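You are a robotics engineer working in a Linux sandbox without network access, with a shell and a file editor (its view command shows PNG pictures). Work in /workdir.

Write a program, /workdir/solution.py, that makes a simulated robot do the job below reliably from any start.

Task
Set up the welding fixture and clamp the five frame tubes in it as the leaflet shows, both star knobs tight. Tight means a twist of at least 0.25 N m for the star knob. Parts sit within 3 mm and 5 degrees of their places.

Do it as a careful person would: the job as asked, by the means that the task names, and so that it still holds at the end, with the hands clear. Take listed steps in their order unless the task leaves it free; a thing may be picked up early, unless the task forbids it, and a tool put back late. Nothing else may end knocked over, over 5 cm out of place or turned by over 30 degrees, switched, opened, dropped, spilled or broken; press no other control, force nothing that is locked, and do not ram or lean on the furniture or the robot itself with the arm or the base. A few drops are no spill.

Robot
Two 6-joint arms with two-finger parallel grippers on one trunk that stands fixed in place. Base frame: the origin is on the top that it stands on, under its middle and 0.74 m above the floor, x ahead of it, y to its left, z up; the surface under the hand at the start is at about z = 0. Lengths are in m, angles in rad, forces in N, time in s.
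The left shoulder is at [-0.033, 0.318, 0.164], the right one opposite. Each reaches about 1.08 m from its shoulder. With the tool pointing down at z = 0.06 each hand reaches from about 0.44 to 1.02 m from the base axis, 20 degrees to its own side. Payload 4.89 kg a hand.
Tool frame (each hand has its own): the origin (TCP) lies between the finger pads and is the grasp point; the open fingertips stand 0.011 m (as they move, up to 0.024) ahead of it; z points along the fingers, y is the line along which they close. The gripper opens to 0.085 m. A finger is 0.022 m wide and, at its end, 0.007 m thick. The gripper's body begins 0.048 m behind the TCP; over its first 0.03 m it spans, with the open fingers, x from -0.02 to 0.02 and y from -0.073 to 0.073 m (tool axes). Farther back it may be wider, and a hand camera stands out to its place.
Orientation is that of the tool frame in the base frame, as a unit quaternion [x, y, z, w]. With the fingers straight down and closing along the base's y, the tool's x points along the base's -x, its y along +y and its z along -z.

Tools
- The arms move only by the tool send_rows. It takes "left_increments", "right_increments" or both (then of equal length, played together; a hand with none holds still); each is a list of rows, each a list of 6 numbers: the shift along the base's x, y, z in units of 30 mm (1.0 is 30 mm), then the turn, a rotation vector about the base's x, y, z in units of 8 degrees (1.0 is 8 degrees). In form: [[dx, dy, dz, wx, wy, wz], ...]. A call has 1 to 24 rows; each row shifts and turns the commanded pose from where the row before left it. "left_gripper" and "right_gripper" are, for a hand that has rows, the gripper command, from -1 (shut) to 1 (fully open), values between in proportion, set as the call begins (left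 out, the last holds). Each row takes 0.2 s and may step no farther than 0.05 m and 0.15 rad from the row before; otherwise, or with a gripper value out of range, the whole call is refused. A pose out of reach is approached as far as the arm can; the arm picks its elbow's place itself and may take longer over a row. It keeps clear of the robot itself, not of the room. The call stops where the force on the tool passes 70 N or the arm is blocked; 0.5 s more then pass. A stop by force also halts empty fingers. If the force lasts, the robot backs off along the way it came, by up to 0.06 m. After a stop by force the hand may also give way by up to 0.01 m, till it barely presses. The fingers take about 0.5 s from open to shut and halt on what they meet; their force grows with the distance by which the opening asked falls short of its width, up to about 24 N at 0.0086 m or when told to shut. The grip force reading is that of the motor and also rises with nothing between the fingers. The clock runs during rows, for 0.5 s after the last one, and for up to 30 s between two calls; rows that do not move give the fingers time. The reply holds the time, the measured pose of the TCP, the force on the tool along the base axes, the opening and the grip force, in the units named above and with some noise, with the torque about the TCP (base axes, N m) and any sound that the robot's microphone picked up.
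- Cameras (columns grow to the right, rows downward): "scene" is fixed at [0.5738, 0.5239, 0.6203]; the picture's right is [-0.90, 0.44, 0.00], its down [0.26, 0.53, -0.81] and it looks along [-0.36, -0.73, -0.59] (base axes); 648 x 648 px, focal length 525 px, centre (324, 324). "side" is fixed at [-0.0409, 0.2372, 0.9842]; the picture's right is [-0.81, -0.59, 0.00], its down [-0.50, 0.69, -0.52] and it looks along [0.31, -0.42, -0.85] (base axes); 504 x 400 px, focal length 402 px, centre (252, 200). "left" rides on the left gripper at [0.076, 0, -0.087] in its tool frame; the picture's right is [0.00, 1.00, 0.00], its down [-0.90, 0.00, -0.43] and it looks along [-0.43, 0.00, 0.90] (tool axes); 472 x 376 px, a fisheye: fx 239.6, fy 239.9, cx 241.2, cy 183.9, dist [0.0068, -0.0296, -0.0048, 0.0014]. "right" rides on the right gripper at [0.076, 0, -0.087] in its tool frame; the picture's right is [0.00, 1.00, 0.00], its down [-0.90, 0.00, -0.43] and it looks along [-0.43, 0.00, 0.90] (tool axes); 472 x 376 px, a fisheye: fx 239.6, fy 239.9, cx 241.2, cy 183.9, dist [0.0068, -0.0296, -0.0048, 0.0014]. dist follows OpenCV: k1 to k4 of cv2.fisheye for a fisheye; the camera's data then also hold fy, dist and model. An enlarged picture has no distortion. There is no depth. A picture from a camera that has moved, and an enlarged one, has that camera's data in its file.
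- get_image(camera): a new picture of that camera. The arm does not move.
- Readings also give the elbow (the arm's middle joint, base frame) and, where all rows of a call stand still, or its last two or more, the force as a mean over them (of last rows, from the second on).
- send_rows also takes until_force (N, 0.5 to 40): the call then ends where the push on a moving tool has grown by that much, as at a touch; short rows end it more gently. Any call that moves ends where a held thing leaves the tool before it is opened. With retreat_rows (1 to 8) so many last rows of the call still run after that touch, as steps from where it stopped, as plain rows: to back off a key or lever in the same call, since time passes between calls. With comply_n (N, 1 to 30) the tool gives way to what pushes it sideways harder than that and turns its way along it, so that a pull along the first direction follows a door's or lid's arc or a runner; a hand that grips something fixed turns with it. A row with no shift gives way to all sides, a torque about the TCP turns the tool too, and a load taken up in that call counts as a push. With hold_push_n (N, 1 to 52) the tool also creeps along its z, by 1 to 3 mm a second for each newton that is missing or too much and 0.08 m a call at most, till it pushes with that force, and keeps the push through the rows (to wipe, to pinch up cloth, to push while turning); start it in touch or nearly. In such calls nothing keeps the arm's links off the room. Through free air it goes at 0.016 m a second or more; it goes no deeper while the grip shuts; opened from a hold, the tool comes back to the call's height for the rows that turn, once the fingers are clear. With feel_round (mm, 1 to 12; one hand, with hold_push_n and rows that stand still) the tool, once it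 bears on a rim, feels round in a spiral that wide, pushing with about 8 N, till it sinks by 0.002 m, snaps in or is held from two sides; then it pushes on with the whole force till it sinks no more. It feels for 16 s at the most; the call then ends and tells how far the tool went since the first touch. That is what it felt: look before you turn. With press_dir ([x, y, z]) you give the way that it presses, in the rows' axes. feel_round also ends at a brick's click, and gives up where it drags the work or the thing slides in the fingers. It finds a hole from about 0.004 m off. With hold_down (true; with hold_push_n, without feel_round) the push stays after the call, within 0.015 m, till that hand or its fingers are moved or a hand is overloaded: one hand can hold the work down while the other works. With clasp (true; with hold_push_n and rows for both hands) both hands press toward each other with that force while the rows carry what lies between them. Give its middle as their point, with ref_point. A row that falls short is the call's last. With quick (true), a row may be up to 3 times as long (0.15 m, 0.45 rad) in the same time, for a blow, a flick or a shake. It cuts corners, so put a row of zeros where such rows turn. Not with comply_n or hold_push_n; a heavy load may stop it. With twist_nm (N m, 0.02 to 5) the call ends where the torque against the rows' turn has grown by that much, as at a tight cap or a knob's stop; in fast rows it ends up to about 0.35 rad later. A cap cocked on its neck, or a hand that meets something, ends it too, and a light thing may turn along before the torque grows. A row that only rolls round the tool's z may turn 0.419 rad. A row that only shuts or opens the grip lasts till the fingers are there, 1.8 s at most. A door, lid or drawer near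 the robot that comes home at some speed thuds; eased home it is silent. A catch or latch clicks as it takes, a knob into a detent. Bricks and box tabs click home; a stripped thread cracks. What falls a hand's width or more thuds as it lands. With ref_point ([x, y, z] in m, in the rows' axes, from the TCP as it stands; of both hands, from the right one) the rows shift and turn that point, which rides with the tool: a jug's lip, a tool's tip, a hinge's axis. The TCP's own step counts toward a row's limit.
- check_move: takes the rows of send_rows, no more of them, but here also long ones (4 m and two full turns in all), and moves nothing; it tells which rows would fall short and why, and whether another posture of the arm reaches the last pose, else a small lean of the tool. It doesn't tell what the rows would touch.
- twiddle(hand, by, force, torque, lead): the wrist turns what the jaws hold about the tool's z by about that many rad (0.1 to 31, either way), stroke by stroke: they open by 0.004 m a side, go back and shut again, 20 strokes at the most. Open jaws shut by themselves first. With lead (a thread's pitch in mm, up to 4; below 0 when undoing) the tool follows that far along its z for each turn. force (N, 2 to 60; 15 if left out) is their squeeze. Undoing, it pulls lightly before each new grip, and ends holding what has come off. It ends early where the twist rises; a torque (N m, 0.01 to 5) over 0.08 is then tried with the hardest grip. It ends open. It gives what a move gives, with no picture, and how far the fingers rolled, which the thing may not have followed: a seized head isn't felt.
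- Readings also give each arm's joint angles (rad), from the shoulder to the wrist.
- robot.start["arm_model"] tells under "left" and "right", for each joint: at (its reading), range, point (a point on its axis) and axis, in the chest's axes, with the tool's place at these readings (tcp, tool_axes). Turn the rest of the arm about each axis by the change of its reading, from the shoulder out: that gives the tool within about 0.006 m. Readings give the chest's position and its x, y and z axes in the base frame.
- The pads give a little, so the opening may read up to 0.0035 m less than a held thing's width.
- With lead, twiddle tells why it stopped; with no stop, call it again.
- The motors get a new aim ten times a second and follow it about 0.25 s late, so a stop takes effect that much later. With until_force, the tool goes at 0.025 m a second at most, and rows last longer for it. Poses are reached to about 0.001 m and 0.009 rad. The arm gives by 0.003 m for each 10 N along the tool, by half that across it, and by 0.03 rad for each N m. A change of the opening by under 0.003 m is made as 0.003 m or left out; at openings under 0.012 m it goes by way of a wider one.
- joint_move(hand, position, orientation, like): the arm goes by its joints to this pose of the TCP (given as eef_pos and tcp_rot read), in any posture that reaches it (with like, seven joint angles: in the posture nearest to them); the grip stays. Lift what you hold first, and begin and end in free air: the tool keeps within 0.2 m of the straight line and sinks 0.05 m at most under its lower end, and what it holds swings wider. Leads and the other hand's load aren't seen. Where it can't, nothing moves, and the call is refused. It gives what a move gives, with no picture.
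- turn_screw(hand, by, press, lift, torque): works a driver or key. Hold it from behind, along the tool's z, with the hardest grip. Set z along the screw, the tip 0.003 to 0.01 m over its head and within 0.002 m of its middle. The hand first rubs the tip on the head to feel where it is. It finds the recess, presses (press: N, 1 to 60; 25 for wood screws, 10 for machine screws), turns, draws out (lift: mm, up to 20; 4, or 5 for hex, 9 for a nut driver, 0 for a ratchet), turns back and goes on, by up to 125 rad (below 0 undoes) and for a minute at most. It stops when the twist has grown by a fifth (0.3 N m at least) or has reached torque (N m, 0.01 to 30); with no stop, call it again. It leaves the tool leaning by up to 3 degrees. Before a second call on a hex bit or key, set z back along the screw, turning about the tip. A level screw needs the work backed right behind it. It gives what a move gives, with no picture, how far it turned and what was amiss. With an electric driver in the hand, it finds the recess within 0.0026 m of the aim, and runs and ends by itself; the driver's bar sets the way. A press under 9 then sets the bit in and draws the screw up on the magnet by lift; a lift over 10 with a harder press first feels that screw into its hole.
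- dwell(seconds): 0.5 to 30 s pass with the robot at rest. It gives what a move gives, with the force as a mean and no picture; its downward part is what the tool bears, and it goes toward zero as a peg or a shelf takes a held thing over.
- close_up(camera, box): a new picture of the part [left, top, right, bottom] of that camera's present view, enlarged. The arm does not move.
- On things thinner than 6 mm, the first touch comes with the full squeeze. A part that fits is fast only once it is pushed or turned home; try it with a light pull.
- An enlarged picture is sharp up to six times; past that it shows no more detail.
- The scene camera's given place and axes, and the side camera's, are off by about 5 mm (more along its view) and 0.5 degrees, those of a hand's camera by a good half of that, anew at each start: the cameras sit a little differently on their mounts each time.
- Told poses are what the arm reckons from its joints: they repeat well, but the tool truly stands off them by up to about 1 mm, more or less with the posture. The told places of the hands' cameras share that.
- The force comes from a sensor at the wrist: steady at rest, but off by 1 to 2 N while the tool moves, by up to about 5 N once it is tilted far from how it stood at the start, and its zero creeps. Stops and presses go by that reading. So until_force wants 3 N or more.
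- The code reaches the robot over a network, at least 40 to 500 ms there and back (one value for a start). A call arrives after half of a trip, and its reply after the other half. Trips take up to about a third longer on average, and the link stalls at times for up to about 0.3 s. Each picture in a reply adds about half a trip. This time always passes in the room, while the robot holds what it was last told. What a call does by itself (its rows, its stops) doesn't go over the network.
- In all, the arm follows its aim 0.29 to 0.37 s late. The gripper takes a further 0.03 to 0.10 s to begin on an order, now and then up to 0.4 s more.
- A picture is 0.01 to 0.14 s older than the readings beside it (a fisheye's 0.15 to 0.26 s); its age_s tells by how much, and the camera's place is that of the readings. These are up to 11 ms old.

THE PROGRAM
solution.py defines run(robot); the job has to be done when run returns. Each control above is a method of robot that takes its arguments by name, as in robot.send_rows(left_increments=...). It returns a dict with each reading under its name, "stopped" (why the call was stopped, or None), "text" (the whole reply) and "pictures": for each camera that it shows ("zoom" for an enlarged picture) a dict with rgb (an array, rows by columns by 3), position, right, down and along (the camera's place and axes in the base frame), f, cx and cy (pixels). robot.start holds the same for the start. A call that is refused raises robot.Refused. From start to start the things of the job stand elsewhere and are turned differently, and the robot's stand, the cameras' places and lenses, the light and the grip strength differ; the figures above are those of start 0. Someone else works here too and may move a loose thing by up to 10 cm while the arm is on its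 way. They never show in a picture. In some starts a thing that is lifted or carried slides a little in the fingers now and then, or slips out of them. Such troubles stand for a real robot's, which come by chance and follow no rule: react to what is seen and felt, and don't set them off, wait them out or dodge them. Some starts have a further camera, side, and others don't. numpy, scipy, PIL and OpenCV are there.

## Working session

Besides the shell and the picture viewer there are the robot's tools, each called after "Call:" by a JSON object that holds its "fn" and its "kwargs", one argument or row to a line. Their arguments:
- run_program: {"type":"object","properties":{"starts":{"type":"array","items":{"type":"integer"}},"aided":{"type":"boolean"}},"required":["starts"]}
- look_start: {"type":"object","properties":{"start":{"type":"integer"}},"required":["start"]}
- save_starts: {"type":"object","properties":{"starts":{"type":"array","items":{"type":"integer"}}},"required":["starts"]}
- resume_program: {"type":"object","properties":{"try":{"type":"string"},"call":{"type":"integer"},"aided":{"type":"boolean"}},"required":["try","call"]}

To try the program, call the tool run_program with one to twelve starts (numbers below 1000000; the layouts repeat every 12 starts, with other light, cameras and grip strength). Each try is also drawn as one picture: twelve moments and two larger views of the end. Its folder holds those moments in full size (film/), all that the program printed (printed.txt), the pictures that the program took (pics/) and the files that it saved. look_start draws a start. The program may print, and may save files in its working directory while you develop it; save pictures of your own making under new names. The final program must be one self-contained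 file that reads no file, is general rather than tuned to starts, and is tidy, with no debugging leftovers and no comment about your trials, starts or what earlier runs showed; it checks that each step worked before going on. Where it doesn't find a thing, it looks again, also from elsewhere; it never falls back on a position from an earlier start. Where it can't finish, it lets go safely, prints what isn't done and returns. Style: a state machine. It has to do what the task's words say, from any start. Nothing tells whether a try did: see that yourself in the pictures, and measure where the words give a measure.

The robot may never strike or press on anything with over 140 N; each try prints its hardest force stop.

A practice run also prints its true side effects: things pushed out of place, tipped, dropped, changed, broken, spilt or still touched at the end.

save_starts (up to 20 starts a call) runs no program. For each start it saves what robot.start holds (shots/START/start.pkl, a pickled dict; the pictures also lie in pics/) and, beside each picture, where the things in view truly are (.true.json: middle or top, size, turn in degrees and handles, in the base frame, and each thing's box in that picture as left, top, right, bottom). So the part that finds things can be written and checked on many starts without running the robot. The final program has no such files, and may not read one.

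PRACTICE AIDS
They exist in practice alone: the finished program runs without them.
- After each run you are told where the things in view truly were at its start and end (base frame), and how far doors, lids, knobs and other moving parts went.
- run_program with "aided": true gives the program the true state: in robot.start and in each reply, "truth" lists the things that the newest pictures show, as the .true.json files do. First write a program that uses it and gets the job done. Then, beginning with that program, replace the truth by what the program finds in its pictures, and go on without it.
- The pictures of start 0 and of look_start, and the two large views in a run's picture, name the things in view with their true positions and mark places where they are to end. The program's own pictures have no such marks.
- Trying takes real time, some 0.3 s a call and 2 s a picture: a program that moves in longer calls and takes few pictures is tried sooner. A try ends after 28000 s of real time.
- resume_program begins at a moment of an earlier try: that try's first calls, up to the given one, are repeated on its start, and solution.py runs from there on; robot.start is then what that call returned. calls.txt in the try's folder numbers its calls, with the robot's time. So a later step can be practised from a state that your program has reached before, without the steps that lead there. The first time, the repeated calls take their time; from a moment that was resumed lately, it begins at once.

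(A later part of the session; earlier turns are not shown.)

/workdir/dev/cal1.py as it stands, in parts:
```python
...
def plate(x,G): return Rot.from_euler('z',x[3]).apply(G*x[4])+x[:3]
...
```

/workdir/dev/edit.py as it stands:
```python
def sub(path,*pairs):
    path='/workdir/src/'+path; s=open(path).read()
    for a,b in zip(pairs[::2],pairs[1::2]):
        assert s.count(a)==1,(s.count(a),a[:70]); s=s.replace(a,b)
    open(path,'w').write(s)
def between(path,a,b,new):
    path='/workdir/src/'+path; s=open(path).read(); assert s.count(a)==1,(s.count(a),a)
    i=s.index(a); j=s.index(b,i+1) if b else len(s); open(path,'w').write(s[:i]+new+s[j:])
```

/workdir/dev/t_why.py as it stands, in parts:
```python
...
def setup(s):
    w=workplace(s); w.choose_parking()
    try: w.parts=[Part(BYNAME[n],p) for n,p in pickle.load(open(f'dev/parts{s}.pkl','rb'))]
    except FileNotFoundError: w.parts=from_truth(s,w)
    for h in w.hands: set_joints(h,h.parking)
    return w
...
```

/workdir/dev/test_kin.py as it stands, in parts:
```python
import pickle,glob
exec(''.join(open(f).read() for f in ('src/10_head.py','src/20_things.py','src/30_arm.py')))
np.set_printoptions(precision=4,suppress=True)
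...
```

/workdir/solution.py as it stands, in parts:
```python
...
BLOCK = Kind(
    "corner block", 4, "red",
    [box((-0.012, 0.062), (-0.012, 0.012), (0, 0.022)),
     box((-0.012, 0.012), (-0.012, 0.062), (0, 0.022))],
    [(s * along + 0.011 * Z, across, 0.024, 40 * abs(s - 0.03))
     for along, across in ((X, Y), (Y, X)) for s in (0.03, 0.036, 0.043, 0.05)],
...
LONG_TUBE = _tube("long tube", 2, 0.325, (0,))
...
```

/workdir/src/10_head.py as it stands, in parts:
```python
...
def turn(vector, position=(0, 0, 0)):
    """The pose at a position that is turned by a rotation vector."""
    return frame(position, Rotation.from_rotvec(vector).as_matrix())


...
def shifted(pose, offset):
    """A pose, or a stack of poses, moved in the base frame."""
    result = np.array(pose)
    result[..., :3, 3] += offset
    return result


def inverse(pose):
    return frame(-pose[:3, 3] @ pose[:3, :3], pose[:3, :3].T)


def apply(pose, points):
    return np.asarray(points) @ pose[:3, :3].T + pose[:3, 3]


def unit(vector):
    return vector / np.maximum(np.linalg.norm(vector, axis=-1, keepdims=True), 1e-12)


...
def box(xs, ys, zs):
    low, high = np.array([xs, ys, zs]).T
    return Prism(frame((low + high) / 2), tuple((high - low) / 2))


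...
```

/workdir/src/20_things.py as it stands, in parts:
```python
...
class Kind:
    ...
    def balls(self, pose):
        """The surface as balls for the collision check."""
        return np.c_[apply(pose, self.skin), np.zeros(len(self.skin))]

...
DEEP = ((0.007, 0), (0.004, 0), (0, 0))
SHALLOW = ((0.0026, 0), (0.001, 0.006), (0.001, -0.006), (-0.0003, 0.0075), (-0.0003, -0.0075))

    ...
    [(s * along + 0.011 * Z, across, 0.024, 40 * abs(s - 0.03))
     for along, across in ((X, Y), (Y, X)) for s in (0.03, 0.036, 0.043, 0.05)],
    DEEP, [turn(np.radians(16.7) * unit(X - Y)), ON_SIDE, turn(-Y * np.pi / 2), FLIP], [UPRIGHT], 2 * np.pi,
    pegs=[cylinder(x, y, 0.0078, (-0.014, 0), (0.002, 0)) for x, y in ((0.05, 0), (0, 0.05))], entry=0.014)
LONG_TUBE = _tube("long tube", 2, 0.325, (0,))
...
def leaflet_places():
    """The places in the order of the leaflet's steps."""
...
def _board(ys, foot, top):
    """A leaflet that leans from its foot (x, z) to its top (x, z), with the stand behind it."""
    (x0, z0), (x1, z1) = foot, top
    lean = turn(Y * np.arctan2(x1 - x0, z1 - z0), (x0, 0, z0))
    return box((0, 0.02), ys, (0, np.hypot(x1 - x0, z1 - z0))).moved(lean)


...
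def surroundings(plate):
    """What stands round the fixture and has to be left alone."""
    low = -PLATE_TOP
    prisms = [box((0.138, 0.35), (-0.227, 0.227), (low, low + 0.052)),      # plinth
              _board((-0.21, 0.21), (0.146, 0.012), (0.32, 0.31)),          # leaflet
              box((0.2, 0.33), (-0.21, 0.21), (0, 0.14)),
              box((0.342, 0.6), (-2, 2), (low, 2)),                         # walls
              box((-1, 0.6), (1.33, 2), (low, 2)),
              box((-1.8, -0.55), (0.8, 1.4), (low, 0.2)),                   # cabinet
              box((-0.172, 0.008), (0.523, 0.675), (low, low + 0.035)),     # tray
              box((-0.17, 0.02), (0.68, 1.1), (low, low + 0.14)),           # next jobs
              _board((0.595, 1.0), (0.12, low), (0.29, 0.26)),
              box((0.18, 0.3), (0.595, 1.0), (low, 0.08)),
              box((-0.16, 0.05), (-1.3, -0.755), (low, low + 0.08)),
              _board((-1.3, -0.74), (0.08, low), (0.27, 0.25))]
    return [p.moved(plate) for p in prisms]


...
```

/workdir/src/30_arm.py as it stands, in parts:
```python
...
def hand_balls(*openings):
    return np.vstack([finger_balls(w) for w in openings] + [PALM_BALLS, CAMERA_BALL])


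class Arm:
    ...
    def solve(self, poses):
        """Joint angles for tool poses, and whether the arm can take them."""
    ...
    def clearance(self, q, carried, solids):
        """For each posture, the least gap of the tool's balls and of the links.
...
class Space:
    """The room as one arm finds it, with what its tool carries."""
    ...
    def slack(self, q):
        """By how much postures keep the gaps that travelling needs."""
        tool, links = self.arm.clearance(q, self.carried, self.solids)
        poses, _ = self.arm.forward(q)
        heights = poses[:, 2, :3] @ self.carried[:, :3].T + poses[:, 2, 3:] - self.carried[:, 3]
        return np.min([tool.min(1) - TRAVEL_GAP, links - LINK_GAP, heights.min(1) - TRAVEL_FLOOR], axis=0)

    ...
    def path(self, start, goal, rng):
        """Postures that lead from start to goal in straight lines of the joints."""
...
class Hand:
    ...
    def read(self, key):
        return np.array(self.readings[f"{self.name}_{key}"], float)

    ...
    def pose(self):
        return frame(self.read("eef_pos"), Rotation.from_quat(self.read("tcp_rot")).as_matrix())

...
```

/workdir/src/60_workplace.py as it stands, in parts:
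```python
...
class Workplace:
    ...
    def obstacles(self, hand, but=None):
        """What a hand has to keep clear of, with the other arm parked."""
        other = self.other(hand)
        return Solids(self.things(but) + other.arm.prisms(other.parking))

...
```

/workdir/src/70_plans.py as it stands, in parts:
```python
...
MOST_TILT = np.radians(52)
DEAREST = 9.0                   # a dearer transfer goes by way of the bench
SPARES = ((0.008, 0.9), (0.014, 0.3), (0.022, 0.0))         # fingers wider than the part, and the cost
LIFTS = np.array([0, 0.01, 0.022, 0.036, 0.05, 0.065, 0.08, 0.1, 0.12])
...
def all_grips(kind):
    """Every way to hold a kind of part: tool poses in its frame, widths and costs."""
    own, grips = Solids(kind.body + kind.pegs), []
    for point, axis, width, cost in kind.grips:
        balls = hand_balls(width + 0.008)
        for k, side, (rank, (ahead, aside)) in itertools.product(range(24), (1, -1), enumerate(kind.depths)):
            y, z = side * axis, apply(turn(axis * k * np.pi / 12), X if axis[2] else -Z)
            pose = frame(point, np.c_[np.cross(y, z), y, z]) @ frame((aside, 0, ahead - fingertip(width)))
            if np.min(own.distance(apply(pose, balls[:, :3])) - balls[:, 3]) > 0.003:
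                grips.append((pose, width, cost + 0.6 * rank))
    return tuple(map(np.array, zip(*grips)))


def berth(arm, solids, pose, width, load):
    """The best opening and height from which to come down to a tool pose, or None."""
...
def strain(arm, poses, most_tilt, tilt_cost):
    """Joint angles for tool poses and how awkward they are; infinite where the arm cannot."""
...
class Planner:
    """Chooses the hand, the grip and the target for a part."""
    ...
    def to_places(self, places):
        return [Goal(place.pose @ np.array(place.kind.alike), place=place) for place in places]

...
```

View /workdir/v/a.png

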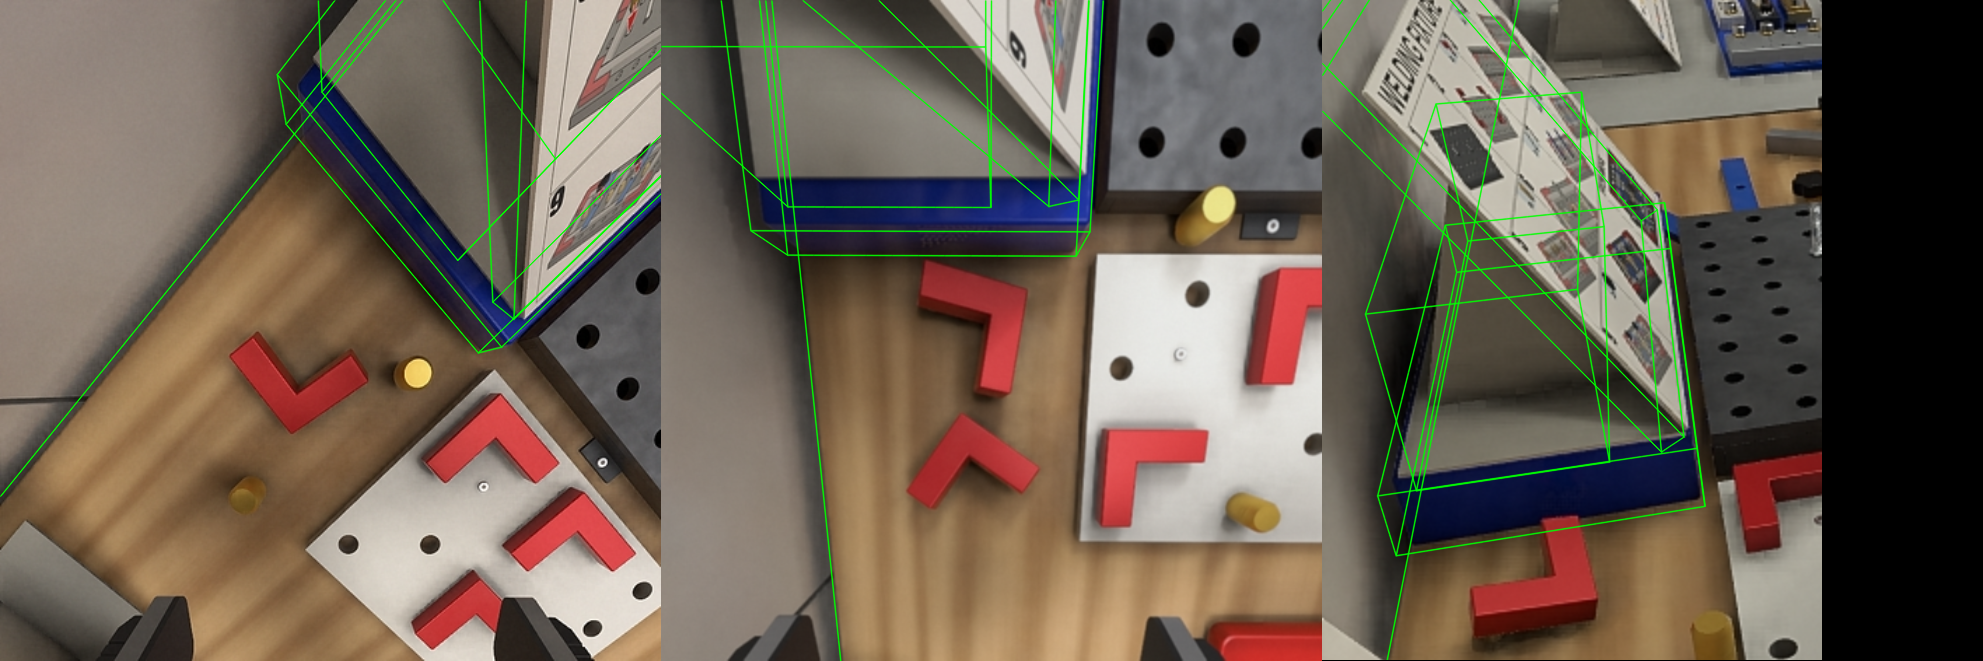

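```bash
cd /workdir && python - <<'E'
import sys; sys.path.insert(0,'dev')
from edit import *
sub('20_things.py','(-0.227, 0.227), (low, low + 0.052)','(-0.225, 0.225), (low, low + 0.052)','_board((-0.21, 0.21), (0.146','_board((-0.198, 0.198), (0.146','box((0.2, 0.33), (-0.21, 0.21), (0, 0.14))','box((0.2, 0.33), (-0.14, 0.14), (0, 0.2))',
'''     for along, across in ((X, Y), (Y, X)) for s in (0.03, 0.036, 0.043, 0.05)],''','''     for along, across in ((X, Y), (Y, X)) for s in (0.03, 0.036, 0.043, 0.05)]
    + [(0.036 * along + 0.011 * Z, unit(across - slope * Z), 0.024 + 0.014 * slope, DEAREST + 5 * slope)
       for along, across in ((X, Y), (Y, X)) for slope in (0.12, 0.24)],''',
'''SHALLOW = (''','''DEAREST = 9.0                   # a transfer that costs more goes by way of the bench
SHALLOW = (''')
sub('70_plans.py','DEAREST = 9.0                   # a dearer transfer goes by way of the bench\n','',
'''            y, z = side * axis, apply(turn(axis * k * np.pi / 12), X if axis[2] else -Z)
''','''            y, z = side * axis, apply(turn(axis * k * np.pi / 12), downward)
''','''        balls = hand_balls(width + 0.008)
''','''        balls = hand_balls(width + 0.008)
        downward = X if axis[2] == 1 else unit(axis[2] * axis - Z)
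''','- balls[:, 3]) > 0.003:','- balls[:, 3]) > 0.002:')
E
(python dev/t_plan.py 0 1 2 3 4 5 > /tmp/o1 2>&1 &  python dev/t_plan.py 6 7 8 9 10 11 > /tmp/o2 2>&1; wait); cat /tmp/o1 /tmp/o2
```

```text
0 10s tubeR c6.1 t30/30 o22/22 n3
1 16s blocR c6.3 t21/30 o22/22 n2 | blocR*ASIDE c13.2 t4/4 o22/22 | blocR c3.7 t12/15 o14/22 n3 | tubeR c5.1 t15/15 o22/22 n3 | pinR*ASIDE c11.0 t0/0 o22/22 | pinL c7.7 t45/45 o22/22 n2 | pinR*ASIDE c9.2 t0/0 o22/22 | pinR c7.2 t45/45 o22/22 n3 | tubeR c7.2 t15/15 o22/22 n2
2 10s pinR*ASIDE c10.7 t15/15 o22/22 n2 | pinR c7.2 t45/45 o22/22 n3 | washR c4.1 t15/15 o22/22
3 12s tubeR*ASIDE c11.4 t45/45 o22/22
4 6s tubeR*ASIDE c11.7 t45/45 o14/22 n2 | pinR c3.4 t15/15 o22/22 n2 | tubeR*ASIDE c10.0 t45/45 o22/22
5 15s NOPLAN step 3, long tube 1 of 2 [array([ 0.2409, -0.3088,  0.0125])] | tubeR c8.2 t30/30 o22/22 n2 | washR c7.7 t30/30 o22/22 n2
6 11s tubeR c4.0 t15/15 o22/22 n2 | tubeR c5.3 t15/15 o22/22 n3 | pinR c5.5 t30/30 o22/22 n2 | tubeR*ASIDE c10.7 t45/45 o22/22 n2
7 7s tubeR c6.8 t30/30 o22/22 n2 | pinR c3.5 t15/15 o22/22 | pinR c6.7 t45/45 o22/22 n2
8 12s tubeR c4.1 t0/0 o14/22 n2 | pinR c3.1 t15/15 o22/22 n2 | pinR c7.8 t45/45 o22/22 n3 | tubeR*ASIDE c10.8 t45/45 o22/22 | washR c3.5 t15/15 o22/22
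9 12s blocR c3.1 t17/0 o22/22 n2 | tubeR*ASIDE c11.2 t45/45 o14/22 n2 | pinR c6.2 t30/30 o22/22 n2
10 13s blocL*ASIDE c8.5 t35/35 o8/22 | tubeR c5.2 t15/15 o22/22 n3 | pinR c3.8 t15/15 o22/22 | pinR c5.4 t30/30 o22/22 | tubeR c4.5 t0/0 o22/22 n2
11 13s 
```

```bash
cd /workdir && cat > /tmp/t.py <<'E'
exec(open('/workdir/dev/t_why.py').read().rsplit("if __name__",1)[0])
w=setup(5); k=LONG_TUBE; P=Planner(w); places=leaflet_places()
tubes=[p for p in w.parts if p.kind is k]; print([p.middle for p in tubes])
for p,pl in zip([p for p in w.parts if p.kind is BLOCK],places): p.pose=w.plate@pl.pose
for part in tubes:
  for h in w.hands:
    for pl in places[4:6]:
        plan=P.plan(h,part,P.to_places([pl])); print(np.round(part.middle,2),h.name,pl.label,plan and round(plan.cost,1))
tubes[0].pose=w.plate@places[5].pose
for h in w.hands:
    plan=P.plan(h,tubes[1],P.to_places([places[4]])); print(h.name,plan and plan.cost)
E
python /tmp/t.py
```

```text
[array([0.2286, 0.0588, 0.0125]), array([ 0.2409, -0.3088,  0.0125])]
[0.23 0.06 0.01] right step 3, long tube 1 of 2 1.4
[0.23 0.06 0.01] right step 3, long tube 2 of 2 1.5
[0.23 0.06 0.01] left step 3, long tube 1 of 2 1.4
[0.23 0.06 0.01] left step 3, long tube 2 of 2 1.4
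[ 0.24 -0.31  0.01] right step 3, long tube 1 of 2 None
[ 0.24 -0.31  0.01] right step 3, long tube 2 of 2 None
[ 0.24 -0.31  0.01] left step 3, long tube 1 of 2 None
[ 0.24 -0.31  0.01] left step 3, long tube 2 of 2 None
right None
left None
```

```bash
cd /workdir && cat > /tmp/t.py <<'E'
exec(open('/workdir/dev/t_why.py').read().rsplit("if __name__",1)[0])
w=setup(5); k=LONG_TUBE; P=Planner(w); places=leaflet_places()
part=[p for p in w.parts if p.kind is k][1]; h=w.hands[1]
G,W,C=all_grips(k); poses=part.pose@G; q,c=strain(h.arm,poses,MOST_TILT,2); ok=np.flatnonzero(np.isfinite(c)); S=w.obstacles(h,but=part)
g=ok[np.argmin((c+C)[ok])]; print(berth(h.arm,S,poses[g],W[g],k.balls(inverse(G[g]))))
qq,al=h.arm.solve([shifted(poses[g],Z*l) for l in LIFTS]); balls=np.vstack([hand_balls(.025,.033),k.balls(inverse(G[g]))])
print(Space(h.arm,S,balls).slack(qq)); t,l=h.arm.clearance(qq,balls,S); print(t.min(1),l)
E
python /tmp/t.py
```

```text
Berth(pose=array([[ 0.0185,  0.9998,  0.    ,  0.2409],
       [ 0.9998, -0.0185,  0.    , -0.3088],
       [ 0.    ,  0.    , -1.    ,  0.0292],
       [ 0.    ,  0.    ,  0.    ,  1.    ]]), opening=np.float64(0.039), lift=np.float64(0.065), cost=np.float64(0.7986822991457783))
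[-0.065  -0.055  -0.043  -0.029  -0.015  -0.      0.015   0.0132  0.0078]
[0.     0.0097 0.0098 0.0156 0.0223 0.0309 0.0294 0.0252 0.0198] [0.038 0.038 0.038 0.038 0.038 0.038 0.038 0.038 0.038]
```

```bash
cd /workdir && cat >> /tmp/t.py <<'E'
print(part.pose)
goal=P.to_places([places[4]])[0]
drops=(w.plate@goal.poses[:,None]@G[g:g+1]).reshape(-1,4,4); e,x=strain(h.arm,drops,MOST_TILT,8); print(x)
for d in drops[np.isfinite(x)]: print(berth(h.arm,S,d,W[g],k.balls(inverse(G[g]))))
print(P.plan(h,part,[goal]))
E
python /tmp/t.py | tail -22 | cut -c1-200
```

```text
       [ 0.,  0.,  0.,  1.]]), array([[-1., -0.,  0.,  0.],
       [ 0., -1.,  0.,  0.],
       [ 0.,  0.,  1.,  0.],
       [ 0.,  0.,  0.,  1.]]), array([[-0.,  1.,  0.,  0.],
       [-1., -0.,  0.,  0.],
       [ 0.,  0.,  1.,  0.],
       [ 0.,  0.,  0.,  1.]]), array([[ 1.,  0.,  0.,  0.],
       [ 0., -1., -0.,  0.],
       [ 0.,  0., -1.,  0.],
       [ 0.,  0.,  0.,  1.]]), array([[ 0., -1.,  0.,  0.],
       [-1., -0., -0.,  0.],
       [ 0.,  0., -1.,  0.],
       [ 0.,  0.,  0.,  1.]]), array([[-1., -0.,  0.,  0.],
       [-0.,  1., -0.,  0.],
       [ 0., -0., -1.,  0.],
       [ 0.,  0.,  0.,  1.]]), array([[-0.,  1.,  0.,  0.],
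       [ 1.,  0., -0.,  0.],
       [-0., -0., -1.,  0.],
       [ 0.,  0.,  0.,  1.]])], period=3.141592653589793, pegs=[], bore=0.0, entry=0.0, usual=1), pose=array([[ 1.    ,  0.    ,  0.    ,  0.075 ],
       [ 0.    ,  0.    , -1.    ,  0.    ],
       [ 0.    ,  1.    ,  0.    ,  0.0125],
       [ 0.    ,  0.    ,  0.    ,  1.    ]]), label='step 3, long tube 1 of 2', part=None)), cost=np.float64(1.2704854588538144))
```

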